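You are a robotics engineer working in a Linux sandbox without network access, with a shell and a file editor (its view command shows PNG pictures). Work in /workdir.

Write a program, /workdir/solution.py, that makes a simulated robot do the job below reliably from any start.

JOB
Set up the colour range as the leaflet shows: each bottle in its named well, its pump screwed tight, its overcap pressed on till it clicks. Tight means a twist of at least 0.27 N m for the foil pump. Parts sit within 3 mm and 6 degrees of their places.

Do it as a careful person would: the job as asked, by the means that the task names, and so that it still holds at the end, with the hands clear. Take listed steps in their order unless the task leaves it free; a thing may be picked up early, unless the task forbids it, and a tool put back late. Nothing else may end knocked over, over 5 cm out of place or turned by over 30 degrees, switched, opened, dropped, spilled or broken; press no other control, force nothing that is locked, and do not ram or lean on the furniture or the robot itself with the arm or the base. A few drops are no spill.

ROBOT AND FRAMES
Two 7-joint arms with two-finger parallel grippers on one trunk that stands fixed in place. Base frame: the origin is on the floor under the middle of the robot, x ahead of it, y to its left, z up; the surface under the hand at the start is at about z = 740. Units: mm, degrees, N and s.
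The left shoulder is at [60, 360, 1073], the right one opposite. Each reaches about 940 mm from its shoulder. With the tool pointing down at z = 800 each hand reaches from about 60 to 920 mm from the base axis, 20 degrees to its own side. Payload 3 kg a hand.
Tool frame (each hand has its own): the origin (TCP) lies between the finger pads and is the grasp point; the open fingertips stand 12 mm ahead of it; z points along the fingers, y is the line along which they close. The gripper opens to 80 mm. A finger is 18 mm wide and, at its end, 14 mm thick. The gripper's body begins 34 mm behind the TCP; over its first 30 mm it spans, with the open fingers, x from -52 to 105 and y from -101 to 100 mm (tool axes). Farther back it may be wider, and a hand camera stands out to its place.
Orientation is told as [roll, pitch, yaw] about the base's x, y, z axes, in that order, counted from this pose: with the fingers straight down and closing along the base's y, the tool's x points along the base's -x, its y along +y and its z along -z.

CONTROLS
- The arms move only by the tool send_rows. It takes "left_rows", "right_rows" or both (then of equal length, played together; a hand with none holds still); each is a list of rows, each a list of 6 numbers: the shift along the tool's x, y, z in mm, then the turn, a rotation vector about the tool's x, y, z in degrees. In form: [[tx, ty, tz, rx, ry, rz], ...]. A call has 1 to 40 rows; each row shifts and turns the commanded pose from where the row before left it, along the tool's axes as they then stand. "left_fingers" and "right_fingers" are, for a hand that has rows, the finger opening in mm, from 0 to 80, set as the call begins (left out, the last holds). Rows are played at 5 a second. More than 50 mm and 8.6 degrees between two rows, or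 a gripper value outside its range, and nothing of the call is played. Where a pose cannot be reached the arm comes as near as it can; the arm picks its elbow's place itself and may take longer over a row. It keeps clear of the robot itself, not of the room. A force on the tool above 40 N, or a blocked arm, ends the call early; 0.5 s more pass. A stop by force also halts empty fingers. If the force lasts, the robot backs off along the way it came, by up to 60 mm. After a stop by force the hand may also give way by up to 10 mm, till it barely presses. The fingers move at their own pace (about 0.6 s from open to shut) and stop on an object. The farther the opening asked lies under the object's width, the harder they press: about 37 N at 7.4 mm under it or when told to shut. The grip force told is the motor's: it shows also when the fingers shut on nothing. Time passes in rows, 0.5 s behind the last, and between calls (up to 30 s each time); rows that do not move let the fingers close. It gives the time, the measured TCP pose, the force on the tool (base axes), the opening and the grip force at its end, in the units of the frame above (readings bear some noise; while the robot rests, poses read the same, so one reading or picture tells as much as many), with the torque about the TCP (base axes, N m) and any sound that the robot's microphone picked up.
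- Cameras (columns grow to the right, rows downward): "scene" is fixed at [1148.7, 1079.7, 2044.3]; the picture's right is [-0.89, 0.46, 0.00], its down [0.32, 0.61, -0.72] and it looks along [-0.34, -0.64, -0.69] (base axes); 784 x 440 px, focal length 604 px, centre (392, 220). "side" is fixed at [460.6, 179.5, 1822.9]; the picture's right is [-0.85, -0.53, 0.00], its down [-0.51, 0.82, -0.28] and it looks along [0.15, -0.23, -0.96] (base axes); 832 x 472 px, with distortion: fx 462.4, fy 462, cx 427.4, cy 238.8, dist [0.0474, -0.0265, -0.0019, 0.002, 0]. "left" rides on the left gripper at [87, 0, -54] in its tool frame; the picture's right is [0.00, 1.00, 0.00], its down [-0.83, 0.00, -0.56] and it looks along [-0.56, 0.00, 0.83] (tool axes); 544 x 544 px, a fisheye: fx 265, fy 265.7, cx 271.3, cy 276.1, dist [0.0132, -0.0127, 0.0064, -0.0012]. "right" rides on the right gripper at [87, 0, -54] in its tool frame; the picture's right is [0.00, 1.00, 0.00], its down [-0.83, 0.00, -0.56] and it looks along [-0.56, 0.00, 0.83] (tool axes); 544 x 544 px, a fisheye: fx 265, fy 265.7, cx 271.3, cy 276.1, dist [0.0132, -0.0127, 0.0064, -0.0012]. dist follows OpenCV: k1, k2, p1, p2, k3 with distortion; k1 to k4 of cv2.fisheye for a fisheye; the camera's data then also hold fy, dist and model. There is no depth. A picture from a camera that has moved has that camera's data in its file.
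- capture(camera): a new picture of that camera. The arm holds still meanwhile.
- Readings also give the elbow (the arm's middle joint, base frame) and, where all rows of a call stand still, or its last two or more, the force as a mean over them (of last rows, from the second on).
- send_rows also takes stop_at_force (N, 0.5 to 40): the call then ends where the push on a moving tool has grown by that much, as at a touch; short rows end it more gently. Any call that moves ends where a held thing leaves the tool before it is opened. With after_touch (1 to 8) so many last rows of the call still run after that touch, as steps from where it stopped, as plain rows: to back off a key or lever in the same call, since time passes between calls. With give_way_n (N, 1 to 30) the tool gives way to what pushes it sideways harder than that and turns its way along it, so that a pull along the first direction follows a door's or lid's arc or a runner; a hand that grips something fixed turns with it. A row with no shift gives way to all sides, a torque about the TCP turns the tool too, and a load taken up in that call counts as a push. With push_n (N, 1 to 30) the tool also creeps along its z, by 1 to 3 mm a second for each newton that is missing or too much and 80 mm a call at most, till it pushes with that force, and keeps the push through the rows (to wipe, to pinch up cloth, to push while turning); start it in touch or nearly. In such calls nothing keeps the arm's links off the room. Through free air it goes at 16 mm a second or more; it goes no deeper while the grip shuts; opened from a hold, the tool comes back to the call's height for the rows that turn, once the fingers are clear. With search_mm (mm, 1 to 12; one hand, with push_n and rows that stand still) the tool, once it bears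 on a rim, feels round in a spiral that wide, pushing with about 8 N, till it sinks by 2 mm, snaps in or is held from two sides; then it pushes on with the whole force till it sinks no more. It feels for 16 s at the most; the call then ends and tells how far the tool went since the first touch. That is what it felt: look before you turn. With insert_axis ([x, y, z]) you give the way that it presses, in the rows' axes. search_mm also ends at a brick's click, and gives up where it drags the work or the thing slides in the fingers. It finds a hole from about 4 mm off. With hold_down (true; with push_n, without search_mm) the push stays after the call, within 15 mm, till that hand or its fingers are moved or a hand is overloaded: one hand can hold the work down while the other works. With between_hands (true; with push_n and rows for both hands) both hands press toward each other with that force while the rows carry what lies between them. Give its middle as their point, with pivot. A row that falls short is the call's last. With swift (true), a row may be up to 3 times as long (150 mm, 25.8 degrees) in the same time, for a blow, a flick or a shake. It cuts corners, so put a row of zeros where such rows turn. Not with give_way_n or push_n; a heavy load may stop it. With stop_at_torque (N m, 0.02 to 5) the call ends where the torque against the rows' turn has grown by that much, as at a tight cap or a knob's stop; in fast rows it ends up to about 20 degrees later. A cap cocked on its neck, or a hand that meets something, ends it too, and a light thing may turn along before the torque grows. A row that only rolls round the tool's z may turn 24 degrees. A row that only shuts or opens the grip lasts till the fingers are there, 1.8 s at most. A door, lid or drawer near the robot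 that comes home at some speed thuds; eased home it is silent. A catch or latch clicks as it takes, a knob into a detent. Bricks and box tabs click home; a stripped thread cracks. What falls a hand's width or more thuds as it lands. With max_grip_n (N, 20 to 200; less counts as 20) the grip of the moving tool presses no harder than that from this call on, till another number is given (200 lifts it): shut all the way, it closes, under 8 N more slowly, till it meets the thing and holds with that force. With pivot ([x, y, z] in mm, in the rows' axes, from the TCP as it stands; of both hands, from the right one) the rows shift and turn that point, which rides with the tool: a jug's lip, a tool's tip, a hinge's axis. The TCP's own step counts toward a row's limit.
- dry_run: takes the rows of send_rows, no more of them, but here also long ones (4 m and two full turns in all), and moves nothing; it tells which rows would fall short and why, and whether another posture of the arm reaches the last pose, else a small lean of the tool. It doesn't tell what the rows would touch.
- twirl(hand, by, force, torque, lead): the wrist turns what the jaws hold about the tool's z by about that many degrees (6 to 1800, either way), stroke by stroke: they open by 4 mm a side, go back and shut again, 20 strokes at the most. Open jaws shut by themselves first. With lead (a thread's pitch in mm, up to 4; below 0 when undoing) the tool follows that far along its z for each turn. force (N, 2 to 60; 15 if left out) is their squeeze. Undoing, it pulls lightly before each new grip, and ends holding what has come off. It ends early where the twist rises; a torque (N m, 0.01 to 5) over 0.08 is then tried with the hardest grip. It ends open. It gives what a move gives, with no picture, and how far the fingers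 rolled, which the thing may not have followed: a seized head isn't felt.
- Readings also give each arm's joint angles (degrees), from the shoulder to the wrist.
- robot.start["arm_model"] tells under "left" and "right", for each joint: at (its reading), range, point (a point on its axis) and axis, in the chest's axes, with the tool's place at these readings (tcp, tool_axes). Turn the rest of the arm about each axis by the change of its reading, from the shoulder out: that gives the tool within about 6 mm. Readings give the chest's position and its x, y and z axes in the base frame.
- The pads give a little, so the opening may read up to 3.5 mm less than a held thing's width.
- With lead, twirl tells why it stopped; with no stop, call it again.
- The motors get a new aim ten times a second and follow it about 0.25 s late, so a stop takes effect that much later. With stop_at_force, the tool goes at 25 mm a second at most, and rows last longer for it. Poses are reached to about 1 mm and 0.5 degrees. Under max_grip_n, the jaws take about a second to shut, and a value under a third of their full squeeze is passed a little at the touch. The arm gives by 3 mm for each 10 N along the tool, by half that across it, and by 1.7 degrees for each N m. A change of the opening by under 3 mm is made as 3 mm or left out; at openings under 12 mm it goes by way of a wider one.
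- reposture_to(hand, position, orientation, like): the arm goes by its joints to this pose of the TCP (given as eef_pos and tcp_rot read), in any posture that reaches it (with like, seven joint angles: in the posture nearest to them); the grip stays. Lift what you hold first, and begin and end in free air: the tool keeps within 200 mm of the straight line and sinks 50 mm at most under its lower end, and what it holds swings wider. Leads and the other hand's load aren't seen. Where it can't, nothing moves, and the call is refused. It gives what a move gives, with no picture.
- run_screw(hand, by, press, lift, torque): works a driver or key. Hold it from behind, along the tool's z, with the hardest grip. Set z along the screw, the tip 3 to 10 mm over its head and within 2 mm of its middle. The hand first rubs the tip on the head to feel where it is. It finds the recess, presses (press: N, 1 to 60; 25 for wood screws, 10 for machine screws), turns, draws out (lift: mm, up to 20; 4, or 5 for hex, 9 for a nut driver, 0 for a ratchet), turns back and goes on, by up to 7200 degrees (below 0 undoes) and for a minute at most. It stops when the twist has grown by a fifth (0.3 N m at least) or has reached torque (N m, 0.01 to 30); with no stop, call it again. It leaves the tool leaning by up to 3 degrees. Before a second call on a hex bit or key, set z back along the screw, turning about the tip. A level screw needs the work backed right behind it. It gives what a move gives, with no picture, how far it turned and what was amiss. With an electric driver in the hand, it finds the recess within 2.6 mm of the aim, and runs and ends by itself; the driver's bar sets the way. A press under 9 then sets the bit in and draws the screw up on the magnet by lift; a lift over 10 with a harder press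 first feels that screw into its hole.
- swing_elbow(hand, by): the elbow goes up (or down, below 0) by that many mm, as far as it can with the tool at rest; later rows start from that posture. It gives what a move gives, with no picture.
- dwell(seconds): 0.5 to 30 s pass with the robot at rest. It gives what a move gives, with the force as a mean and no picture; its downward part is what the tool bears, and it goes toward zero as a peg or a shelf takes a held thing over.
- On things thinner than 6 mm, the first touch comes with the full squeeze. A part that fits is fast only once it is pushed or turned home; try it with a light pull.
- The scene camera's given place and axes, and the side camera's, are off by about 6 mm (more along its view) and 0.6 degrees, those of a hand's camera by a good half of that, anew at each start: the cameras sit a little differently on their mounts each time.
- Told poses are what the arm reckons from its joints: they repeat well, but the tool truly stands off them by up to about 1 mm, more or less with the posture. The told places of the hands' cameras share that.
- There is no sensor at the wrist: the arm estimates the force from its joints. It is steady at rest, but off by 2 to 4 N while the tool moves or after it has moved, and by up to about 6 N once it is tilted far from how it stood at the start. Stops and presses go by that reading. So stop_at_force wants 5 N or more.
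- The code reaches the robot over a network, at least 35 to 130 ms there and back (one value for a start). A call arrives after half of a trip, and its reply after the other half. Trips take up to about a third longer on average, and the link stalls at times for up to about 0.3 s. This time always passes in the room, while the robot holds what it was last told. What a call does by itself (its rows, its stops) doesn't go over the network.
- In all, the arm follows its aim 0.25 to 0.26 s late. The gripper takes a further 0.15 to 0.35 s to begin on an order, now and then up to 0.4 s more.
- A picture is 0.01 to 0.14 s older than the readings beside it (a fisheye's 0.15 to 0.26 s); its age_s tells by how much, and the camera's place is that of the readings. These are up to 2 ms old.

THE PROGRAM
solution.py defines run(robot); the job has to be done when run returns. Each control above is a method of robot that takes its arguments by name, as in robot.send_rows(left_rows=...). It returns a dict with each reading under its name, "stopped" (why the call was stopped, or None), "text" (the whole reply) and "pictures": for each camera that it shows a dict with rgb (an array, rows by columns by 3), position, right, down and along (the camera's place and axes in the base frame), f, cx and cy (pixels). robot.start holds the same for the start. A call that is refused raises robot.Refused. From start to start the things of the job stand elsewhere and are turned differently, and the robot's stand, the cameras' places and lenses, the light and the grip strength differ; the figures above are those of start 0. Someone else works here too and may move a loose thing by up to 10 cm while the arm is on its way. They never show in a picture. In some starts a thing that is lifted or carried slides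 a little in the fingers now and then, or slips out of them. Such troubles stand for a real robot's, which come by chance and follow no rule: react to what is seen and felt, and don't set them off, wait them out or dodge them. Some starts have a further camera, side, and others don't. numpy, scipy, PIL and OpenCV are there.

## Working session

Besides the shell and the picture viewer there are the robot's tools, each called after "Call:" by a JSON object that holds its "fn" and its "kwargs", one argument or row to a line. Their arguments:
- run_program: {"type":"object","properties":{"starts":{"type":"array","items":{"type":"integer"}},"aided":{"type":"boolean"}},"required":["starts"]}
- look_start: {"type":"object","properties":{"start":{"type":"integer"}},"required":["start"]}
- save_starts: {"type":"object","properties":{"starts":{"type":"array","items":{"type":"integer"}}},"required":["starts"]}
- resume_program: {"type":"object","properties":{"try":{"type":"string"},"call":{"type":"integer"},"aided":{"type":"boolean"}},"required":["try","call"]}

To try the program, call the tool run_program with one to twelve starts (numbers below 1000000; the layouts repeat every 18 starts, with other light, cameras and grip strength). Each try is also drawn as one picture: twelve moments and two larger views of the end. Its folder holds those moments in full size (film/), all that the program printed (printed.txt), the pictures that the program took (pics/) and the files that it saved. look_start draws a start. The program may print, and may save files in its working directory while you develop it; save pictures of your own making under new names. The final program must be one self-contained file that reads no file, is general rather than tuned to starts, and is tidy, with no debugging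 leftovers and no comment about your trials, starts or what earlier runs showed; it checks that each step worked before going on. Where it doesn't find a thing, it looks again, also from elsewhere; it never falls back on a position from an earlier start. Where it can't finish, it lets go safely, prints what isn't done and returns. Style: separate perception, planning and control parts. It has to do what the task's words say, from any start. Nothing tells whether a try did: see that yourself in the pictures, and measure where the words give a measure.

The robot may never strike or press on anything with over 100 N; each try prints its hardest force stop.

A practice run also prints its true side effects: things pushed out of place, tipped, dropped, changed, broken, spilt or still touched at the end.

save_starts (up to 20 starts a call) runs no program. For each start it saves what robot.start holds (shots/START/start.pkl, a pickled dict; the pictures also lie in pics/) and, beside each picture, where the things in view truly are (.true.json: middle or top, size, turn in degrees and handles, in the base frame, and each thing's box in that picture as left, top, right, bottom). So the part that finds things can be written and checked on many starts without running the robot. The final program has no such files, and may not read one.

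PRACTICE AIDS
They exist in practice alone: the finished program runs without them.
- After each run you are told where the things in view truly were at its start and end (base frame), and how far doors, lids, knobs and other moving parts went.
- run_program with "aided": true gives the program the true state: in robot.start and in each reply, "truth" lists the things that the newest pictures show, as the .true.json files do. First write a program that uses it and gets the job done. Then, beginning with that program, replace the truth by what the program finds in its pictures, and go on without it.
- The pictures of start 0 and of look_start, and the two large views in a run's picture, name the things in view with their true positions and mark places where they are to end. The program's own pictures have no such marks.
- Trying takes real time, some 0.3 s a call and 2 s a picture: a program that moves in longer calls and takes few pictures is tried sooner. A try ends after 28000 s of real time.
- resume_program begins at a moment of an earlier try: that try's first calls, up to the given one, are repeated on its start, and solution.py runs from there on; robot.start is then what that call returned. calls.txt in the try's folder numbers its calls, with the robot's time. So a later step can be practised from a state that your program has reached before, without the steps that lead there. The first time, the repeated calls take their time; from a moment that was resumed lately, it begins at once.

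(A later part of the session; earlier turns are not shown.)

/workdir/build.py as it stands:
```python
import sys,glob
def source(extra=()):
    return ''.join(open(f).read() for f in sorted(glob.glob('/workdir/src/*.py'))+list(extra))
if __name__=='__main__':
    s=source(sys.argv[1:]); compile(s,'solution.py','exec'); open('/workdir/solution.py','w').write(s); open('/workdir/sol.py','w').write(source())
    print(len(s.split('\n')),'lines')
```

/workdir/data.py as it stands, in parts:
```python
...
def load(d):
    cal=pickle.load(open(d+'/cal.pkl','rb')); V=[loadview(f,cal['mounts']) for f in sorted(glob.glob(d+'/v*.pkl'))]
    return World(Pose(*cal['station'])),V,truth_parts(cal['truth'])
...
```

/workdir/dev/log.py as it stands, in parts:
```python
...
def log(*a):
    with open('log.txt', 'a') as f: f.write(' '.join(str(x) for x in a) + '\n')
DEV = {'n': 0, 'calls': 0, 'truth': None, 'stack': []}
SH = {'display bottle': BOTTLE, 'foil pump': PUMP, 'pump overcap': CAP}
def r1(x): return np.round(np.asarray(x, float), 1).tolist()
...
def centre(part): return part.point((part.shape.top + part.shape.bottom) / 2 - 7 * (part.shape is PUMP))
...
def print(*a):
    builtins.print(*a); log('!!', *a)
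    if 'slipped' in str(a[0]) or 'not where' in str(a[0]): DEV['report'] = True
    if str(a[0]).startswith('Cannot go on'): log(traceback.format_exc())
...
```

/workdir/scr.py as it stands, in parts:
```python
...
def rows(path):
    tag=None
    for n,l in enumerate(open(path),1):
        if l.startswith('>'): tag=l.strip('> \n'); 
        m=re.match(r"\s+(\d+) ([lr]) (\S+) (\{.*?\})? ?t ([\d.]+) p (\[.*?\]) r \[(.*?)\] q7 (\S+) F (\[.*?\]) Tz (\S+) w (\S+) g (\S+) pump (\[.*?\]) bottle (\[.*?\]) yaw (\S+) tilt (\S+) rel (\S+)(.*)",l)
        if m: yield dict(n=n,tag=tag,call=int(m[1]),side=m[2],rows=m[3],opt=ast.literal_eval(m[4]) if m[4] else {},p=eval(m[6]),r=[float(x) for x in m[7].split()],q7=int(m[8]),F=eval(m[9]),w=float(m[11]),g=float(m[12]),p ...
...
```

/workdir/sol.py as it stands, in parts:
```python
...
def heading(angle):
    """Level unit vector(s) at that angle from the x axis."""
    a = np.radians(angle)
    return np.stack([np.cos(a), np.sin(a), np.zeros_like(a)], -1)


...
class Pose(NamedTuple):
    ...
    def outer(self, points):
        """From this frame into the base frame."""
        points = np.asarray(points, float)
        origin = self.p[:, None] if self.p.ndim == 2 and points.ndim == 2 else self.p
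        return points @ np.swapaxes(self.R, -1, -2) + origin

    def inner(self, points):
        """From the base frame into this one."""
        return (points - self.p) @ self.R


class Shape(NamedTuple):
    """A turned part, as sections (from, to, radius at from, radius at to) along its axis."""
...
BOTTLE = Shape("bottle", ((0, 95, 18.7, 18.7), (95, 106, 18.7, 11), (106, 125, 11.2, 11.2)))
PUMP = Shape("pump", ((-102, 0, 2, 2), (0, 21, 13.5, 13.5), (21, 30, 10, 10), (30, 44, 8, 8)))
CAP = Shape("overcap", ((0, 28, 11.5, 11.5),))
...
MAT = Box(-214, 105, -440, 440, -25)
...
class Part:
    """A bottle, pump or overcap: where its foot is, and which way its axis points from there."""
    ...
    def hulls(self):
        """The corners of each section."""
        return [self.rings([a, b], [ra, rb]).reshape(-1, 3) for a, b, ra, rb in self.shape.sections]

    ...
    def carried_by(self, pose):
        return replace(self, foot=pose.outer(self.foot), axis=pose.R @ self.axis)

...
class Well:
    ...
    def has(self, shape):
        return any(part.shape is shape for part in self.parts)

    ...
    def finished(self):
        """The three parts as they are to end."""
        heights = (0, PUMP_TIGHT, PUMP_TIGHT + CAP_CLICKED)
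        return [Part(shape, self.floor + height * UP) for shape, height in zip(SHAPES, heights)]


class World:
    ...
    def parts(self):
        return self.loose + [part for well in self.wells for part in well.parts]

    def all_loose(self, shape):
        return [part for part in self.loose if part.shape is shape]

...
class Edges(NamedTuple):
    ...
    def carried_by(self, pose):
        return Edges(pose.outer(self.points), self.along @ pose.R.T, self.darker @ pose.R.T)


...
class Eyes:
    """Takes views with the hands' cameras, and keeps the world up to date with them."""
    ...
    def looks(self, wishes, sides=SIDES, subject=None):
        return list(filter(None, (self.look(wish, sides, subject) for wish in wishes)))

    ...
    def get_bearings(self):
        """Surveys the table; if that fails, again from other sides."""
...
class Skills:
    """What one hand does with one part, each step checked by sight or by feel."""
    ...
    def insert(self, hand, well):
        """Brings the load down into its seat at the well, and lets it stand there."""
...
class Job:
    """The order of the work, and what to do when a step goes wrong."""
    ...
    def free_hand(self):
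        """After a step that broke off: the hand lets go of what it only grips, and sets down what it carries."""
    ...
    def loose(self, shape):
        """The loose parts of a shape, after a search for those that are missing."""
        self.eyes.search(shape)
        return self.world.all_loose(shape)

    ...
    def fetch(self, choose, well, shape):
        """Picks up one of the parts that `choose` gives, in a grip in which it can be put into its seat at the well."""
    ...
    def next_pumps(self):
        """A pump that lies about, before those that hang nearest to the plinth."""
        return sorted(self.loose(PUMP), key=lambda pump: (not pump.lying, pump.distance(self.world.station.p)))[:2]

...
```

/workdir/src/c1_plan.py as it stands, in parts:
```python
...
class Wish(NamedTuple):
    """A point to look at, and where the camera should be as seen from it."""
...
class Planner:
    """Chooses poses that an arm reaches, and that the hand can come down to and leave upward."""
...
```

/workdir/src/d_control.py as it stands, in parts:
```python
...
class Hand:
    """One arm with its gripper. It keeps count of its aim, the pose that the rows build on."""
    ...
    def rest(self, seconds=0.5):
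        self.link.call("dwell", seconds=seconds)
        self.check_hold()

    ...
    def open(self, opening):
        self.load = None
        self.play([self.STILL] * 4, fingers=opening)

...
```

```bash
cd /workdir && cat > dev/stat.py <<'EOF'


# ---------------- drop statistics: lets parts fall on their way and only records where they end
_play = Hand.play
class Fell(Trouble): pass
def _play_drop(self, rows, fingers=None, **options):
    if self.load is not None and DEV.get('drop') is not None and (not options or 'stop_at_force' in options):
        k = 0 if options else DEV['drop']
        if k < len(rows):
            DEV['drop'] = None
            if k: _play(self, rows[:k], fingers)
            DEV['at'] = self.load.carried_by(self.pose)
            self.load = None
            _play(self, ([] if options else rows[k:k + 3]) + [self.STILL] * 3, self.width + 14)
            raise Fell()
        DEV['drop'] -= len(rows)
    return _play(self, rows, fingers, **options)
Hand.play = _play_drop
_low = Planner.low_routes
Planner.low_routes = lambda self, *a: iter(()) if DEV.get('high') else _low(self, *a)
def _work(self):
    rng = np.random.default_rng(int(abs(self.arms.link.robot.start['left_eef_pos'][0]) * 10))
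    self.eyes.get_bearings(); w = self.world; w.searched = True
    Eyes.search = lambda *a: None
    mode = 'A' if rng.random() < 0.34 else 'B'
    records = []
    def attempt(well, shape, choose, span, high=False):
        DEV['high'] = high; before = DEV['truth']
        try:
            DEV['drop'] = None
            plain = Skills.pick
            def pick(s, t):
                if span and abs(t.goal.foot[:2] - well.floor[:2]).max() < 5: DEV['drop'] = int(rng.integers(2, span))
                return plain(s, t)
            Skills.pick = pick
            try: hand = self.fetch(choose, well, shape)
            finally: Skills.pick = plain
            self.skills.insert(hand, well)
        except Fell:
            hand = self.arms.hands[self.arms.active]; w.carried.clear(); hand.rest(2.0); DEV['high'] = False
            n = DEV['n']; x, y, _ = np.clip(w.station.inner(DEV['at'].middle), [-170, -600, 0], [120, 600, 0]); spot = w.station.outer([x, y, MAT.top])
            w.searched = False
            self.eyes.looks(Wish(spot + 45 * heading(azimuth), azimuth, 68, 300) for azimuth in (90.0, 160.0, 200.0, 270.0))
            w.searched = True
            known = [centre(p) for p in w.parts if p.shape is shape] + [np.array(r['t']['centre']) for r in records if r['shape'] == shape.name and r['t']]
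            T = [t for t in DEV['truth'] if SH.get(t['name']) is shape]
            t = max(T, key=lambda t: min([np.linalg.norm(c - t['centre']) for c in known] + [999]), default=None)
            at = DEV['at']; low = np.vstack(at.hulls())[:, 2].min() - 750
            log('!! DROP', shape.name, 'high' if high else 'low', 'from', r1(w.station.inner(at.middle))[:2], 'h %.0f' % low, 'to', r1(w.station.inner(np.array(t['centre']))), 'tilt', t['tilt'], 'z', t['foot_top_z'],
                'went %.0f' % np.linalg.norm((np.array(t['centre']) - centre(at))[:2]), 'pics', n + 1, DEV['n'])
            records.append(dict(shape=shape.name, t=t, pics=(n + 1, DEV['n']), at=(at.foot, at.axis), high=high, wells=[len(x.parts) for x in w.wells])); pickle.dump(records, open('drops.pkl', 'wb'))
            r = 15 if shape is CAP else 20 if t['tilt'] < 5 else 60
            if t['centre'][2] > 700: w.loose.append(Part(Shape('blob', ((0, t['foot_top_z'][1] - 740, r, r),)), np.array([*t['centre'][:2], 740.0])))
            return False
        except Trouble as e:
            print('trouble', e); DEV['drop'] = None
            try: self.free_hand()
            except Trouble: pass
            return False
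        return True
    for well in w.wells:
        attempt(well, BOTTLE, lambda: [b for b in w.all_loose(BOTTLE) if b.colour == well.name], 22 if mode == 'A' and rng.random() < 0.85 else 0)
    if mode == 'B':
        for i, well in enumerate(rng.permutation(w.wells)):
            if well.has(BOTTLE): attempt(well, PUMP, lambda: [p for p in self.next_pumps() if not p.lying], 30 if i % 2 else 45, bool(i % 2))
    for well in rng.permutation(w.wells)[:3]:
        well.parts[:] = well.finished()[:2]
        for c in w.all_loose(CAP): c.oriented = True
        attempt(well, CAP, lambda: w.all_loose(CAP), 35)
Job.work = _work
EOF
python build.py dev/log.py dev/stat.py
```

```text
2508 lines
```

Call:
{"fn": "run_program", "kwargs": {
  "starts": [72,73,74,75,76,77,78,79,80,81,82,83],
  "aided": true
}}

```text
start 72: the program ran to its end; ended at 370 s after 280 calls; force stops 0; side effects: none; picture: runs/032_start72/film.png
truly, at the start (base frame, mm): display bottle middle [633.0, -92.0, 812.0], turned -48.0 degrees; display bottle middle [827.0, 231.0, 812.0], turned 168.0 degrees; display bottle middle [614.0, 64.0, 812.0], turned 41.0 degrees; display bottle middle [628.0, 195.0, 812.0], turned -173.0 degrees; display bottle middle [726.0, 289.0, 812.0], turned -144.0 degrees; foil pump middle [637.0, -226.0, 829.0], turned -90.0 degrees; pump overcap middle [547.0, 181.0, 761.0], turned 178.0 degrees; foil pump middle [637.0, -276.0, 829.0], turned -90.0 degrees; pump overcap middle [671.0, 78.0, 761.0], turned -53.0 degrees; foil pump middle [637.0, -326.0, 829.0], turned -90.0 degrees; pump overcap middle [742.0, 345.0, 761.0], turned -96.0 degrees; foil pump middle [637.0, -376.0, 829.0], turned -90.0 degrees; pump overcap middle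 [616.0, -27.0, 761.0], turned -142.0 degrees; foil pump middle [637.0, -426.0, 829.0], turned -90.0 degrees; pump overcap middle [788.0, 163.0, 761.0], turned -150.0 degrees; second foil pump head middle [637.0, -276.0, 901.0], slid to -0.0 (shut 0.0, open 5.0)
truly, at the end (base frame, mm): display bottle middle [754.0, 99.0, 820.0], turned -17.0 degrees; display bottle middle [754.0, 34.0, 820.0], turned 137.0 degrees; display bottle middle [754.0, -29.0, 820.0], turned 41.0 degrees; display bottle middle [755.0, -94.0, 820.0], turned 157.0 degrees; display bottle middle [755.0, -158.0, 820.0], turned -128.0 degrees; foil pump middle [683.0, -149.0, 764.0], turned 10.0 degrees; pump overcap middle [547.0, 181.0, 761.0], turned 178.0 degrees; foil pump middle [637.0, -276.0, 829.0], turned -90.0 degrees; pump overcap middle [671.0, 78.0, 761.0], turned -53.0 degrees; foil pump middle [637.0, -326.0, 829.0], turned -90.0 degrees; pump overcap middle [742.0, 345.0, 761.0], turned -96.0 degrees; foil pump middle [637.0, -376.0, 829.0], turned -90.0 degrees; pump overcap middle [616.0, -27.0, 761.0], turned -142.0 degrees; foil pump middle [637.0, -426.0, 829.0], turned -90.0 degrees; pump overcap middle [788.0, 163.0, 761.0], turned -150.0 degrees; fifth foil pump head middle [637.0, -426.0, 901.0], slid to -0.0 (shut 0.0, open 5.0)
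truly, parts that move: second foil pump head slides from 0 (shut) to 5 (open) mm: -0 at the start, -0 to -0 on the way, -0 at the end; first foil pump head slides from 0 (shut) to 5 (open) mm: -0 at the start, -0 to -0 on the way, -0 at the end; third foil pump head slides from 0 (shut) to 5 (open) mm: -0 at the start, -0 to -0 on the way, -0 at the end; fifth foil pump head slides from 0 (shut) to 5 (open) mm: -0 at the start, -0 to -0 on the way, -0 at the end
Cannot go on: Shape(name='blob', sections=((0, 42.0, 60, 60),))
Not done: the black well has no tight pump; the white well has no tight pump; the blue well has no tight pump; the amber well has no tight pump; the clear well has no tight pump.

start 73: the program ran to its end; ended at 481 s after 334 calls; force stops 0; side effects: range pump on the floor; picture: runs/032_start73/film.png
truly, at the start (base frame, mm): display bottle middle [585.0, -57.0, 812.0], turned -92.0 degrees; display bottle middle [857.0, 203.0, 812.0], turned 53.0 degrees; display bottle middle [751.0, 91.0, 812.0], turned 45.0 degrees; display bottle middle [837.0, -73.0, 812.0], turned -94.0 degrees; display bottle middle [679.0, 384.0, 758.0], turned -179.0 degrees; foil pump middle [637.0, -326.0, 829.0], turned -90.0 degrees; pump overcap middle [643.0, 38.0, 761.0], turned -65.0 degrees; foil pump middle [637.0, -376.0, 829.0], turned -90.0 degrees; pump overcap middle [748.0, 207.0, 761.0], turned 130.0 degrees; foil pump middle [637.0, -426.0, 829.0], turned -90.0 degrees; pump overcap middle [565.0, 160.0, 761.0], turned -80.0 degrees; foil pump middle [637.0, -476.0, 829.0], turned -90.0 degrees; pump overcap middle [603.0, 343.0, 752.0], turned 111.0 degrees; foil pump middle [637.0, -526.0, 829.0], turned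 -90.0 degrees; pump overcap middle [825.0, 107.0, 761.0], turned -151.0 degrees; first foil pump head middle [637.0, -326.0, 901.0], slid to -0.0 (shut 0.0, open 5.0)
truly, at the end (base frame, mm): display bottle middle [754.0, -2.0, 820.0], turned -62.0 degrees; display bottle middle [755.0, -65.0, 820.0], turned 23.0 degrees; display bottle middle [755.0, -130.0, 820.0], turned 16.0 degrees; display bottle middle [755.0, -195.0, 820.0], turned -94.0 degrees; display bottle middle [755.0, -257.0, 820.0], turned -161.0 degrees; foil pump middle [297.0, 377.0, 14.0], turned 104.0 degrees; pump overcap middle [643.0, 38.0, 761.0], turned -65.0 degrees; foil pump middle [637.0, -376.0, 829.0], turned -90.0 degrees; pump overcap middle [748.0, 207.0, 761.0], turned 130.0 degrees; foil pump middle [637.0, -426.0, 829.0], turned -90.0 degrees; pump overcap middle [565.0, 160.0, 761.0], turned -80.0 degrees; foil pump middle [637.0, -476.0, 829.0], turned -90.0 degrees; pump overcap middle [603.0, 343.0, 752.0], turned 111.0 degrees; foil pump middle [637.0, -526.0, 829.0], turned -90.0 degrees; pump overcap middle [825.0, 107.0, 761.0], turned -151.0 degrees; third foil pump head middle [637.0, -426.0, 901.0], slid to -0.0 (shut 0.0, open 5.0)
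truly, parts that move: first foil pump head slides from 0 (shut) to 5 (open) mm: -0 at the start, -0 to -0 on the way, -0 at the end; third foil pump head slides from 0 (shut) to 5 (open) mm: -0 at the start, -0 to -0 on the way, -0 at the end; second foil pump head slides from 0 (shut) to 5 (open) mm: -0 at the start, -0 to -0 on the way, -0 at the end; fourth foil pump head slides from 0 (shut) to 5 (open) mm: -0 at the start, -0 to -0 on the way, -0 at the end
Cannot go on: Shape(name='blob', sections=((0, 155.0, 20, 20),))
Not done: the black well has no tight pump; the white well has no tight pump; the blue well has no tight pump; the amber well has no tight pump; the clear well has no tight pump.

start 74: the program ran to its end; ended at 393 s after 287 calls; force stops 0; side effects: none; picture: runs/032_start74/film.png
truly, at the start (base frame, mm): display bottle middle [811.0, 209.0, 812.0], turned 36.0 degrees; display bottle middle [828.0, 396.0, 812.0], turned 152.0 degrees; display bottle middle [560.0, 67.0, 812.0], turned -59.0 degrees; display bottle middle [713.0, 300.0, 812.0], turned 48.0 degrees; display bottle middle [560.0, 400.0, 812.0], turned 62.0 degrees; foil pump middle [637.0, -226.0, 829.0], turned -90.0 degrees; pump overcap middle [635.0, 134.0, 761.0], turned -73.0 degrees; foil pump middle [637.0, -276.0, 829.0], turned -90.0 degrees; pump overcap middle [784.0, 269.0, 761.0], turned 94.0 degrees; foil pump middle [637.0, -326.0, 829.0], turned -90.0 degrees; pump overcap middle [825.0, 125.0, 761.0], turned 131.0 degrees; foil pump middle [637.0, -376.0, 829.0], turned -90.0 degrees; pump overcap middle [620.0, 235.0, 761.0], turned -5.0 degrees; foil pump middle [637.0, -426.0, 829.0], turned -90.0 degrees; pump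 overcap middle [547.0, 244.0, 761.0], turned 179.0 degrees; first foil pump head middle [637.0, -226.0, 901.0], slid to -0.0 (shut 0.0, open 5.0)
truly, at the end (base frame, mm): display bottle middle [755.0, 98.0, 820.0], turned 21.0 degrees; display bottle middle [755.0, 35.0, 820.0], turned 106.0 degrees; display bottle middle [755.0, -30.0, 820.0], turned -89.0 degrees; display bottle middle [754.0, -94.0, 820.0], turned 47.0 degrees; display bottle middle [755.0, -158.0, 820.0], turned 60.0 degrees; foil pump middle [755.0, -158.0, 835.0], turned -120.0 degrees; pump overcap middle [635.0, 134.0, 761.0], turned -73.0 degrees; foil pump middle [637.0, -276.0, 829.0], turned -90.0 degrees; pump overcap middle [784.0, 269.0, 761.0], turned 94.0 degrees; foil pump middle [637.0, -326.0, 829.0], turned -90.0 degrees; pump overcap middle [825.0, 125.0, 761.0], turned 131.0 degrees; foil pump middle [637.0, -376.0, 829.0], turned -90.0 degrees; pump overcap middle [620.0, 235.0, 761.0], turned -5.0 degrees; foil pump middle [637.0, -426.0, 829.0], turned -90.0 degrees; pump overcap middle [547.0, 244.0, 761.0], turned 179.0 degrees; fifth foil pump head middle [637.0, -426.0, 901.0], slid to -0.0 (shut 0.0, open 5.0)
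truly, parts that move: first foil pump head slides from 0 (shut) to 5 (open) mm: -0 at the start, -0 to -0 on the way, -0 at the end; third foil pump head slides from 0 (shut) to 5 (open) mm: -0 at the start, -0 to -0 on the way, -0 at the end; fifth foil pump head slides from 0 (shut) to 5 (open) mm: -0 at the start, -0 to -0 on the way, -0 at the end; second foil pump head slides from 0 (shut) to 5 (open) mm: -0 at the start, -0 to -0 on the way, -0 at the end
Cannot go on: Shape(name='blob', sections=((0, 161.0, 20, 20),))
Not done: the black well has no tight pump; the white well has no tight pump; the blue well has no tight pump; the amber well has no tight pump; the clear well has no tight pump.

start 75: the program ran to its end; ended at 232 s after 177 calls; force stops 0; side effects: none; picture: runs/032_start75/film.png
truly, at the start (base frame, mm): display bottle middle [515.0, -237.0, 812.0], turned -166.0 degrees; display bottle middle [403.0, 243.0, 812.0], turned -48.0 degrees; display bottle middle [399.0, 117.0, 812.0], turned -131.0 degrees; display bottle middle [448.0, 41.0, 812.0], turned 9.0 degrees; display bottle middle [644.0, 299.0, 812.0], turned -171.0 degrees; foil pump middle [487.0, -326.0, 829.0], turned -90.0 degrees; pump overcap middle [599.0, 67.0, 761.0], turned -171.0 degrees; foil pump middle [487.0, -376.0, 829.0], turned -90.0 degrees; pump overcap middle [471.0, -81.0, 761.0], turned -130.0 degrees; foil pump middle [487.0, -426.0, 829.0], turned -90.0 degrees; pump overcap middle [518.0, -133.0, 761.0], turned 33.0 degrees; foil pump middle [487.0, -476.0, 829.0], turned -90.0 degrees; pump overcap middle [500.0, 111.0, 761.0], turned 137.0 degrees; foil pump middle [487.0, -526.0, 829.0], turned -90.0 degrees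; pump overcap middle [425.0, -83.0, 761.0], turned -109.0 degrees; first foil pump head middle [487.0, -326.0, 901.0], slid to -0.0 (shut 0.0, open 5.0)
truly, at the end (base frame, mm): display bottle middle [562.0, -52.0, 838.0], turned -166.0 degrees; display bottle middle [482.0, 77.0, 769.0], turned 2.0 degrees; display bottle middle [399.0, 117.0, 812.0], turned -131.0 degrees; display bottle middle [128.0, 136.0, 64.0], turned -136.0 degrees; display bottle middle [644.0, 299.0, 812.0], turned -171.0 degrees; foil pump middle [487.0, -326.0, 829.0], turned -90.0 degrees; pump overcap middle [599.0, 67.0, 761.0], turned -171.0 degrees; foil pump middle [487.0, -376.0, 829.0], turned -90.0 degrees; pump overcap middle [471.0, -81.0, 761.0], turned -130.0 degrees; foil pump middle [487.0, -426.0, 829.0], turned -90.0 degrees; pump overcap middle [518.0, -133.0, 761.0], turned 33.0 degrees; foil pump middle [487.0, -476.0, 829.0], turned -90.0 degrees; pump overcap middle [519.0, 59.0, 761.0], turned -88.0 degrees; foil pump middle [487.0, -526.0, 829.0], turned -90.0 degrees; pump overcap middle [425.0, -83.0, 761.0], turned -109.0 degrees; third foil pump head middle [487.0, -426.0, 901.0], slid to -0.0 (shut 0.0, open 5.0)
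truly, parts that move: first foil pump head slides from 0 (shut) to 5 (open) mm: -0 at the start, -0 to -0 on the way, -0 at the end; third foil pump head slides from 0 (shut) to 5 (open) mm: -0 at the start, -0 to -0 on the way, -0 at the end
Cannot go on: Shape(name='blob', sections=((0, 161.0, 20, 20),))
Not done: the black well has no bottle; the white well has no bottle; the blue well has no bottle; the amber well has no bottle; the clear well has no bottle.

start 76: the program ran to its end; ended at 537 s after 394 calls; force stops 0; side effects: range pump on the floor; range pump on the floor; picture: runs/032_start76/film.png
truly, at the start (base frame, mm): display bottle middle [525.0, 3.0, 812.0], turned 80.0 degrees; display bottle middle [564.0, 473.0, 758.0], turned 0.0 degrees; display bottle middle [492.0, 92.0, 812.0], turned -17.0 degrees; display bottle middle [566.0, 118.0, 812.0], turned -147.0 degrees; display bottle middle [457.0, 194.0, 812.0], turned 55.0 degrees; foil pump middle [537.0, -226.0, 829.0], turned -90.0 degrees; pump overcap middle [473.0, 283.0, 761.0], turned 167.0 degrees; foil pump middle [537.0, -276.0, 829.0], turned -90.0 degrees; pump overcap middle [654.0, 361.0, 761.0], turned -86.0 degrees; foil pump middle [537.0, -326.0, 829.0], turned -90.0 degrees; pump overcap middle [562.0, 54.0, 761.0], turned 102.0 degrees; foil pump middle [537.0, -376.0, 829.0], turned -90.0 degrees; pump overcap middle [606.0, 189.0, 761.0], turned 160.0 degrees; foil pump middle [537.0, -426.0, 829.0], turned -90.0 degrees; pump overcap middle [565.0, 369.0, 761.0], turned 8.0 degrees; first foil pump head middle [537.0, -226.0, 901.0], slid to -0.0 (shut 0.0, open 5.0)
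truly, at the end (base frame, mm): display bottle middle [654.0, 98.0, 820.0], turned 94.0 degrees; display bottle middle [656.0, 34.0, 820.0], turned 4.0 degrees; display bottle middle [656.0, -30.0, 820.0], turned -47.0 degrees; display bottle middle [655.0, -94.0, 820.0], turned -178.0 degrees; display bottle middle [655.0, -158.0, 820.0], turned 27.0 degrees; foil pump middle [74.0, -244.0, 14.0], turned -72.0 degrees; pump overcap middle [473.0, 283.0, 761.0], turned 167.0 degrees; foil pump middle [432.0, -76.0, 14.0], turned 157.0 degrees; pump overcap middle [654.0, 361.0, 761.0], turned -86.0 degrees; foil pump middle [658.0, -98.0, 845.0], turned -44.0 degrees; pump overcap middle [562.0, 54.0, 761.0], turned 102.0 degrees; foil pump middle [537.0, -376.0, 829.0], turned -90.0 degrees; pump overcap middle [606.0, 189.0, 761.0], turned 160.0 degrees; foil pump middle [532.0, -428.0, 829.0], turned -85.0 degrees; pump overcap middle [565.0, 369.0, 761.0], turned 8.0 degrees; fifth foil pump head middle [532.0, -428.0, 901.0], slid to -0.0 (shut 0.0, open 5.0)
truly, parts that move: first foil pump head slides from 0 (shut) to 5 (open) mm: -0 at the start, -0 to -0 on the way, -0 at the end; third foil pump head slides from 0 (shut) to 5 (open) mm: -0 at the start, -0 to -0 on the way, -0 at the end; fifth foil pump head slides from 0 (shut) to 5 (open) mm: -0 at the start, -0 to -0 on the way, -0 at the end; fourth foil pump head slides from 0 (shut) to 5 (open) mm: -0 at the start, -0 to -0 on the way, -0 at the end; second foil pump head slides from 0 (shut) to 5 (open) mm: -0 at the start, -0 to -0 on the way, -0 at the end
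Cannot go on: Shape(name='blob', sections=((0, 155.0, 20, 20),))
Not done: the black well has no tight pump; the white well has no tight pump; the blue well has no tight pump; the amber well has no tight pump; the clear well has no tight pump.

start 77: the program ran to its end; ended at 244 s after 171 calls; force stops 0; side effects: none; picture: runs/032_start77/film.png
truly, at the start (base frame, mm): display bottle middle [539.0, -77.0, 812.0], turned -141.0 degrees; display bottle middle [712.0, 226.0, 812.0], turned 142.0 degrees; display bottle middle [593.0, 27.0, 812.0], turned -15.0 degrees; display bottle middle [875.0, 299.0, 758.0], turned 86.0 degrees; display bottle middle [710.0, 316.0, 812.0], turned 37.0 degrees; foil pump middle [587.0, -226.0, 829.0], turned -90.0 degrees; pump overcap middle [591.0, 365.0, 761.0], turned -131.0 degrees; foil pump middle [587.0, -276.0, 829.0], turned -90.0 degrees; pump overcap middle [506.0, 244.0, 761.0], turned 18.0 degrees; foil pump middle [587.0, -326.0, 829.0], turned -90.0 degrees; pump overcap middle [642.0, 246.0, 761.0], turned 82.0 degrees; foil pump middle [587.0, -376.0, 829.0], turned -90.0 degrees; pump overcap middle [508.0, 145.0, 761.0], turned 124.0 degrees; foil pump middle [587.0, -426.0, 829.0], turned -90.0 degrees; pump overcap middle [691.0, 402.0, 761.0], turned -140.0 degrees; first foil pump head middle [587.0, -226.0, 901.0], slid to -0.0 (shut 0.0, open 5.0)
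truly, at the end (base frame, mm): display bottle middle [666.0, 40.0, 838.0], turned -119.0 degrees; display bottle middle [670.0, 99.0, 838.0], turned 122.0 degrees; display bottle middle [593.0, 27.0, 812.0], turned -15.0 degrees; display bottle middle [875.0, 299.0, 758.0], turned 86.0 degrees; display bottle middle [710.0, 316.0, 812.0], turned 37.0 degrees; foil pump middle [587.0, -226.0, 829.0], turned -90.0 degrees; pump overcap middle [591.0, 365.0, 761.0], turned -131.0 degrees; foil pump middle [587.0, -276.0, 829.0], turned -90.0 degrees; pump overcap middle [506.0, 244.0, 761.0], turned 18.0 degrees; foil pump middle [587.0, -326.0, 829.0], turned -90.0 degrees; pump overcap middle [642.0, 246.0, 761.0], turned 82.0 degrees; foil pump middle [587.0, -376.0, 829.0], turned -90.0 degrees; pump overcap middle [508.0, 145.0, 761.0], turned 124.0 degrees; foil pump middle [587.0, -426.0, 829.0], turned -90.0 degrees; pump overcap middle [691.0, 402.0, 761.0], turned -140.0 degrees; fifth foil pump head middle [587.0, -426.0, 901.0], slid to -0.0 (shut 0.0, open 5.0)
truly, parts that move: first foil pump head slides from 0 (shut) to 5 (open) mm: -0 at the start, -0 to -0 on the way, -0 at the end; third foil pump head slides from 0 (shut) to 5 (open) mm: -0 at the start, -0 to -0 on the way, -0 at the end; fifth foil pump head slides from 0 (shut) to 5 (open) mm: -0 at the start, -0 to -0 on the way, -0 at the end
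Cannot go on: Shape(name='blob', sections=((0, 161.0, 20, 20),))
Not done: the black well has no bottle; the white well has no bottle; the blue well has no bottle; the amber well has no bottle; the clear well has no bottle.

start 78: the program ran to its end; ended at 210 s after 160 calls; force stops 0; side effects: none; picture: runs/032_start78/film.png
truly, at the start (base frame, mm): display bottle middle [808.0, 220.0, 812.0], turned -35.0 degrees; display bottle middle [511.0, 307.0, 812.0], turned -9.0 degrees; display bottle middle [688.0, 244.0, 812.0], turned -45.0 degrees; display bottle middle [569.0, 241.0, 812.0], turned 156.0 degrees; display bottle middle [790.0, 77.0, 812.0], turned -113.0 degrees; foil pump middle [587.0, -276.0, 829.0], turned -90.0 degrees; pump overcap middle [622.0, 272.0, 761.0], turned -156.0 degrees; foil pump middle [587.0, -326.0, 829.0], turned -90.0 degrees; pump overcap middle [514.0, 171.0, 761.0], turned -116.0 degrees; foil pump middle [587.0, -376.0, 829.0], turned -90.0 degrees; pump overcap middle [658.0, 182.0, 761.0], turned 151.0 degrees; foil pump middle [587.0, -426.0, 829.0], turned -90.0 degrees; pump overcap middle [588.0, -3.0, 761.0], turned 15.0 degrees; foil pump middle [587.0, -476.0, 829.0], turned -90.0 degrees; pump overcap middle [616.0, -94.0, 761.0], turned -163.0 degrees; first foil pump head middle [587.0, -276.0, 901.0], slid to -0.0 (shut 0.0, open 5.0)
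truly, at the end (base frame, mm): display bottle middle [743.0, 145.0, 812.0], turned -49.0 degrees; display bottle middle [540.0, 49.0, 769.0], turned -5.0 degrees; display bottle middle [688.0, 244.0, 812.0], turned -45.0 degrees; display bottle middle [569.0, 241.0, 812.0], turned 156.0 degrees; display bottle middle [790.0, 77.0, 812.0], turned -113.0 degrees; foil pump middle [587.0, -276.0, 829.0], turned -90.0 degrees; pump overcap middle [622.0, 272.0, 761.0], turned -156.0 degrees; foil pump middle [587.0, -326.0, 829.0], turned -90.0 degrees; pump overcap middle [514.0, 171.0, 761.0], turned -116.0 degrees; foil pump middle [587.0, -376.0, 829.0], turned -90.0 degrees; pump overcap middle [658.0, 182.0, 761.0], turned 151.0 degrees; foil pump middle [587.0, -426.0, 829.0], turned -90.0 degrees; pump overcap middle [588.0, -3.0, 761.0], turned 15.0 degrees; foil pump middle [587.0, -476.0, 829.0], turned -90.0 degrees; pump overcap middle [616.0, -94.0, 761.0], turned -163.0 degrees; fourth foil pump head middle [587.0, -426.0, 901.0], slid to -0.0 (shut 0.0, open 5.0)
truly, parts that move: first foil pump head slides from 0 (shut) to 5 (open) mm: -0 at the start, -0 to -0 on the way, -0 at the end; third foil pump head slides from 0 (shut) to 5 (open) mm: -0 at the start, -0 to -0 on the way, -0 at the end; fourth foil pump head slides from 0 (shut) to 5 (open) mm: -0 at the start, -0 to -0 on the way, -0 at the end
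Cannot go on: Shape(name='blob', sections=((0, 135.0, 20, 20),))
Not done: the black well has no bottle; the white well has no bottle; the blue well has no bottle; the amber well has no bottle; the clear well has no bottle.

start 79: the program ran to its end; ended at 275 s after 201 calls; force stops 0; side effects: none; picture: runs/032_start79/film.png
truly, at the start (base frame, mm): display bottle middle [478.0, 131.0, 812.0], turned -11.0 degrees; display bottle middle [699.0, 346.0, 812.0], turned -84.0 degrees; display bottle middle [504.0, 276.0, 812.0], turned 12.0 degrees; display bottle middle [481.0, 68.0, 812.0], turned -154.0 degrees; display bottle middle [547.0, 397.0, 812.0], turned 66.0 degrees; foil pump middle [487.0, -226.0, 829.0], turned -90.0 degrees; pump overcap middle [425.0, 87.0, 761.0], turned 25.0 degrees; foil pump middle [487.0, -276.0, 829.0], turned -90.0 degrees; pump overcap middle [691.0, 135.0, 761.0], turned -172.0 degrees; foil pump middle [487.0, -326.0, 829.0], turned -90.0 degrees; pump overcap middle [645.0, 197.0, 761.0], turned -85.0 degrees; foil pump middle [487.0, -376.0, 829.0], turned -90.0 degrees; pump overcap middle [447.0, 9.0, 761.0], turned -64.0 degrees; foil pump middle [487.0, -426.0, 829.0], turned -90.0 degrees; pump overcap middle [474.0, -117.0, 761.0], turned 27.0 degrees; first foil pump head middle [487.0, -226.0, 901.0], slid to -0.0 (shut 0.0, open 5.0)
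truly, at the end (base frame, mm): display bottle middle [605.0, 98.0, 820.0], turned -28.0 degrees; display bottle middle [800.0, 122.0, 759.0], turned -91.0 degrees; display bottle middle [613.0, 846.0, 19.0], turned -76.0 degrees; display bottle middle [481.0, 68.0, 812.0], turned -154.0 degrees; display bottle middle [547.0, 397.0, 812.0], turned 66.0 degrees; foil pump middle [487.0, -226.0, 829.0], turned -90.0 degrees; pump overcap middle [425.0, 87.0, 761.0], turned 25.0 degrees; foil pump middle [487.0, -276.0, 829.0], turned -90.0 degrees; pump overcap middle [691.0, 133.0, 762.0], turned -82.0 degrees; foil pump middle [487.0, -326.0, 829.0], turned -90.0 degrees; pump overcap middle [645.0, 197.0, 761.0], turned -85.0 degrees; foil pump middle [487.0, -376.0, 829.0], turned -90.0 degrees; pump overcap middle [447.0, 9.0, 761.0], turned -64.0 degrees; foil pump middle [487.0, -426.0, 829.0], turned -90.0 degrees; pump overcap middle [474.0, -117.0, 761.0], turned 27.0 degrees; fifth foil pump head middle [487.0, -426.0, 901.0], slid to -0.0 (shut 0.0, open 5.0)
truly, parts that move: first foil pump head slides from 0 (shut) to 5 (open) mm: -0 at the start, -0 to -0 on the way, -0 at the end; third foil pump head slides from 0 (shut) to 5 (open) mm: -0 at the start, -0 to -0 on the way, -0 at the end; fifth foil pump head slides from 0 (shut) to 5 (open) mm: -0 at the start, -0 to -0 on the way, -0 at the end
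Cannot go on: Shape(name='blob', sections=((0, 143.0, 20, 20),))
Not done: the black well has no bottle; the white well has no bottle; the blue well has no bottle; the amber well has no bottle; the clear well has no bottle.

start 80: the program ran to its end; ended at 592 s after 439 calls; force stops 0; side effects: range pump on the floor; picture: runs/032_start80/film.png
truly, at the start (base frame, mm): display bottle middle [460.0, 188.0, 812.0], turned -165.0 degrees; display bottle middle [689.0, 338.0, 812.0], turned 135.0 degrees; display bottle middle [669.0, 234.0, 812.0], turned -140.0 degrees; display bottle middle [451.0, 457.0, 812.0], turned 45.0 degrees; display bottle middle [500.0, 94.0, 812.0], turned 38.0 degrees; foil pump middle [487.0, -176.0, 829.0], turned -90.0 degrees; pump overcap middle [433.0, 264.0, 761.0], turned -161.0 degrees; foil pump middle [487.0, -226.0, 829.0], turned -90.0 degrees; pump overcap middle [589.0, 350.0, 761.0], turned -92.0 degrees; foil pump middle [487.0, -276.0, 829.0], turned -90.0 degrees; pump overcap middle [484.0, -3.0, 761.0], turned -74.0 degrees; foil pump middle [487.0, -326.0, 829.0], turned -90.0 degrees; pump overcap middle [681.0, 179.0, 761.0], turned -146.0 degrees; foil pump middle [487.0, -376.0, 829.0], turned -90.0 degrees; pump overcap middle [674.0, 15.0, 761.0], turned -168.0 degrees; first foil pump head middle [487.0, -176.0, 901.0], slid to -0.0 (shut 0.0, open 5.0)
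truly, at the end (base frame, mm): display bottle middle [605.0, 149.0, 820.0], turned -165.0 degrees; display bottle middle [606.0, 85.0, 820.0], turned 104.0 degrees; display bottle middle [606.0, 20.0, 820.0], turned -170.0 degrees; display bottle middle [606.0, -44.0, 820.0], turned 45.0 degrees; display bottle middle [605.0, -108.0, 820.0], turned 22.0 degrees; foil pump middle [196.0, 323.0, 14.0], turned -178.0 degrees; pump overcap middle [433.0, 264.0, 761.0], turned -161.0 degrees; foil pump middle [484.0, -161.0, 778.0], turned -95.0 degrees; pump overcap middle [589.0, 350.0, 761.0], turned -92.0 degrees; foil pump middle [530.0, -252.0, 815.0], turned -91.0 degrees; pump overcap middle [484.0, -3.0, 761.0], turned -74.0 degrees; foil pump middle [487.0, -326.0, 829.0], turned -90.0 degrees; pump overcap middle [681.0, 179.0, 761.0], turned -146.0 degrees; foil pump middle [487.0, -376.0, 829.0], turned -90.0 degrees; pump overcap middle [674.0, 15.0, 761.0], turned -168.0 degrees; fifth foil pump head middle [487.0, -376.0, 901.0], slid to -0.0 (shut 0.0, open 5.0)
truly, parts that move: first foil pump head slides from 0 (shut) to 5 (open) mm: -0 at the start, -0 to -0 on the way, -0 at the end; third foil pump head slides from 0 (shut) to 5 (open) mm: -0 at the start, -0 to 1.4 on the way, -0 at the end; fifth foil pump head slides from 0 (shut) to 5 (open) mm: -0 at the start, -0 to -0 on the way, -0 at the end; fourth foil pump head slides from 0 (shut) to 5 (open) mm: -0 at the start, -0 to -0 on the way, -0 at the end; second foil pump head slides from 0 (shut) to 5 (open) mm: -0 at the start, -0 to -0 on the way, -0 at the end
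the left arm did not get through: None; looking anew
Cannot go on: Shape(name='blob', sections=((0, 71.0, 60, 60),))
Not done: the black well has no tight pump; the white well has no tight pump; the blue well has no tight pump; the amber well has no tight pump; the clear well has no tight pump.

start 81: the program ran to its end; ended at 226 s after 169 calls; force stops 0; side effects: none; picture: runs/032_start81/film.png
truly, at the start (base frame, mm): display bottle middle [478.0, 291.0, 812.0], turned 105.0 degrees; display bottle middle [554.0, -74.0, 812.0], turned 94.0 degrees; display bottle middle [488.0, 190.0, 812.0], turned 27.0 degrees; display bottle middle [667.0, 239.0, 812.0], turned 47.0 degrees; display bottle middle [558.0, 161.0, 812.0], turned -59.0 degrees; foil pump middle [537.0, -326.0, 829.0], turned -90.0 degrees; pump overcap middle [716.0, 52.0, 761.0], turned 154.0 degrees; foil pump middle [537.0, -376.0, 829.0], turned -90.0 degrees; pump overcap middle [489.0, -52.0, 761.0], turned 9.0 degrees; foil pump middle [537.0, -426.0, 829.0], turned -90.0 degrees; pump overcap middle [644.0, 159.0, 761.0], turned 104.0 degrees; foil pump middle [537.0, -476.0, 829.0], turned -90.0 degrees; pump overcap middle [518.0, -203.0, 761.0], turned -167.0 degrees; foil pump middle [537.0, -526.0, 829.0], turned -90.0 degrees; pump overcap middle [532.0, 89.0, 761.0], turned -147.0 degrees; first foil pump head middle [537.0, -326.0, 901.0], slid to -0.0 (shut 0.0, open 5.0)
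truly, at the end (base frame, mm): display bottle middle [561.0, 263.0, 812.0], turned 95.0 degrees; display bottle middle [655.0, -66.0, 820.0], turned 109.0 degrees; display bottle middle [488.0, 190.0, 812.0], turned 27.0 degrees; display bottle middle [667.0, 239.0, 812.0], turned 47.0 degrees; display bottle middle [558.0, 161.0, 812.0], turned -59.0 degrees; foil pump middle [537.0, -326.0, 829.0], turned -90.0 degrees; pump overcap middle [716.0, 52.0, 761.0], turned 154.0 degrees; foil pump middle [537.0, -376.0, 829.0], turned -90.0 degrees; pump overcap middle [489.0, -52.0, 761.0], turned 9.0 degrees; foil pump middle [537.0, -426.0, 829.0], turned -90.0 degrees; pump overcap middle [644.0, 159.0, 761.0], turned 104.0 degrees; foil pump middle [537.0, -476.0, 829.0], turned -90.0 degrees; pump overcap middle [518.0, -203.0, 761.0], turned -167.0 degrees; foil pump middle [537.0, -526.0, 829.0], turned -90.0 degrees; pump overcap middle [532.0, 89.0, 761.0], turned -147.0 degrees; third foil pump head middle [537.0, -426.0, 901.0], slid to -0.0 (shut 0.0, open 5.0)
truly, parts that move: first foil pump head slides from 0 (shut) to 5 (open) mm: -0 at the start, -0 to -0 on the way, -0 at the end; third foil pump head slides from 0 (shut) to 5 (open) mm: -0 at the start, -0 to -0 on the way, -0 at the end
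Cannot go on: Shape(name='blob', sections=((0, 135.0, 20, 20),))
Not done: the black well has no bottle; the white well has no bottle; the blue well has no bottle; the amber well has no bottle; the clear well has no bottle.

start 82: the program ran to its end; ended at 229 s after 161 calls; force stops 0; side effects: none; picture: runs/032_start82/film.png
truly, at the start (base frame, mm): display bottle middle [549.0, 85.0, 812.0], turned -104.0 degrees; display bottle middle [655.0, 293.0, 812.0], turned -36.0 degrees; display bottle middle [698.0, 183.0, 812.0], turned -168.0 degrees; display bottle middle [722.0, 46.0, 812.0], turned 2.0 degrees; display bottle middle [695.0, 424.0, 759.0], turned -10.0 degrees; foil pump middle [537.0, -276.0, 829.0], turned -90.0 degrees; pump overcap middle [695.0, 133.0, 761.0], turned -115.0 degrees; foil pump middle [537.0, -326.0, 829.0], turned -90.0 degrees; pump overcap middle [464.0, 125.0, 761.0], turned 75.0 degrees; foil pump middle [537.0, -376.0, 829.0], turned -90.0 degrees; pump overcap middle [505.0, -44.0, 761.0], turned 78.0 degrees; foil pump middle [537.0, -426.0, 829.0], turned -90.0 degrees; pump overcap middle [503.0, 169.0, 761.0], turned -105.0 degrees; foil pump middle [537.0, -476.0, 829.0], turned -90.0 degrees; pump overcap middle [566.0, -171.0, 761.0], turned 56.0 degrees; first foil pump head middle [537.0, -276.0, 901.0], slid to -0.0 (shut 0.0, open 5.0)
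truly, at the end (base frame, mm): display bottle middle [569.0, 77.0, 812.0], turned -104.0 degrees; display bottle middle [656.0, -16.0, 820.0], turned -80.0 degrees; display bottle middle [698.0, 183.0, 812.0], turned -168.0 degrees; display bottle middle [722.0, 46.0, 812.0], turned 2.0 degrees; display bottle middle [695.0, 424.0, 759.0], turned -10.0 degrees; foil pump middle [537.0, -276.0, 829.0], turned -90.0 degrees; pump overcap middle [695.0, 133.0, 761.0], turned -115.0 degrees; foil pump middle [537.0, -326.0, 829.0], turned -90.0 degrees; pump overcap middle [464.0, 125.0, 761.0], turned 75.0 degrees; foil pump middle [537.0, -376.0, 829.0], turned -90.0 degrees; pump overcap middle [505.0, -44.0, 761.0], turned 78.0 degrees; foil pump middle [537.0, -426.0, 829.0], turned -90.0 degrees; pump overcap middle [503.0, 169.0, 761.0], turned -105.0 degrees; foil pump middle [537.0, -476.0, 829.0], turned -90.0 degrees; pump overcap middle [566.0, -171.0, 761.0], turned 56.0 degrees; fourth foil pump head middle [537.0, -426.0, 901.0], slid to -0.0 (shut 0.0, open 5.0)
truly, parts that move: first foil pump head slides from 0 (shut) to 5 (open) mm: -0 at the start, -0 to -0 on the way, -0 at the end; third foil pump head slides from 0 (shut) to 5 (open) mm: -0 at the start, -0 to -0 on the way, -0 at the end; fourth foil pump head slides from 0 (shut) to 5 (open) mm: -0 at the start, -0 to -0 on the way, -0 at the end
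Cannot go on: Shape(name='blob', sections=((0, 135.0, 20, 20),))
Not done: the black well has no bottle; the white well has no tight pump; the blue well has no bottle; the amber well has no bottle; the clear well has no bottle.

start 83: the program ran to its end; ended at 221 s after 166 calls; force stops 0; side effects: none; picture: runs/032_start83/film.png
truly, at the start (base frame, mm): display bottle middle [677.0, 139.0, 812.0], turned 94.0 degrees; display bottle middle [488.0, -54.0, 812.0], turned 160.0 degrees; display bottle middle [459.0, 473.0, 758.0], turned 180.0 degrees; display bottle middle [691.0, 360.0, 812.0], turned 70.0 degrees; display bottle middle [619.0, 369.0, 812.0], turned -11.0 degrees; foil pump middle [487.0, -226.0, 829.0], turned -90.0 degrees; pump overcap middle [556.0, 268.0, 761.0], turned -90.0 degrees; foil pump middle [487.0, -276.0, 829.0], turned -90.0 degrees; pump overcap middle [431.0, 311.0, 761.0], turned 103.0 degrees; foil pump middle [487.0, -326.0, 829.0], turned -90.0 degrees; pump overcap middle [595.0, 241.0, 761.0], turned -42.0 degrees; foil pump middle [487.0, -376.0, 829.0], turned -90.0 degrees; pump overcap middle [412.0, 173.0, 761.0], turned -174.0 degrees; foil pump middle [487.0, -426.0, 829.0], turned -90.0 degrees; pump overcap middle [408.0, -97.0, 761.0], turned 123.0 degrees; first foil pump head middle [487.0, -226.0, 901.0], slid to -0.0 (shut 0.0, open 5.0)
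truly, at the end (base frame, mm): display bottle middle [604.0, 98.0, 820.0], turned 80.0 degrees; display bottle middle [734.0, -6.0, 759.0], turned 176.0 degrees; display bottle middle [459.0, 473.0, 758.0], turned 180.0 degrees; display bottle middle [691.0, 360.0, 812.0], turned 70.0 degrees; display bottle middle [619.0, 369.0, 812.0], turned -11.0 degrees; foil pump middle [487.0, -226.0, 829.0], turned -90.0 degrees; pump overcap middle [556.0, 268.0, 761.0], turned -90.0 degrees; foil pump middle [487.0, -276.0, 829.0], turned -90.0 degrees; pump overcap middle [431.0, 311.0, 761.0], turned 103.0 degrees; foil pump middle [487.0, -326.0, 829.0], turned -90.0 degrees; pump overcap middle [595.0, 241.0, 761.0], turned -42.0 degrees; foil pump middle [487.0, -376.0, 829.0], turned -90.0 degrees; pump overcap middle [412.0, 173.0, 761.0], turned -174.0 degrees; foil pump middle [487.0, -426.0, 829.0], turned -90.0 degrees; pump overcap middle [408.0, -97.0, 761.0], turned 123.0 degrees; fifth foil pump head middle [487.0, -426.0, 901.0], slid to -0.0 (shut 0.0, open 5.0)
truly, parts that move: first foil pump head slides from 0 (shut) to 5 (open) mm: -0 at the start, -0 to -0 on the way, -0 at the end; third foil pump head slides from 0 (shut) to 5 (open) mm: -0 at the start, -0 to -0 on the way, -0 at the end; fifth foil pump head slides from 0 (shut) to 5 (open) mm: -0 at the start, -0 to -0 on the way, -0 at the end
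Cannot go on: Shape(name='blob', sections=((0, 45.0, 60, 60),))
Not done: the black well has no tight pump; the white well has no bottle; the blue well has no bottle; the amber well has no bottle; the clear well has no bottle.
```

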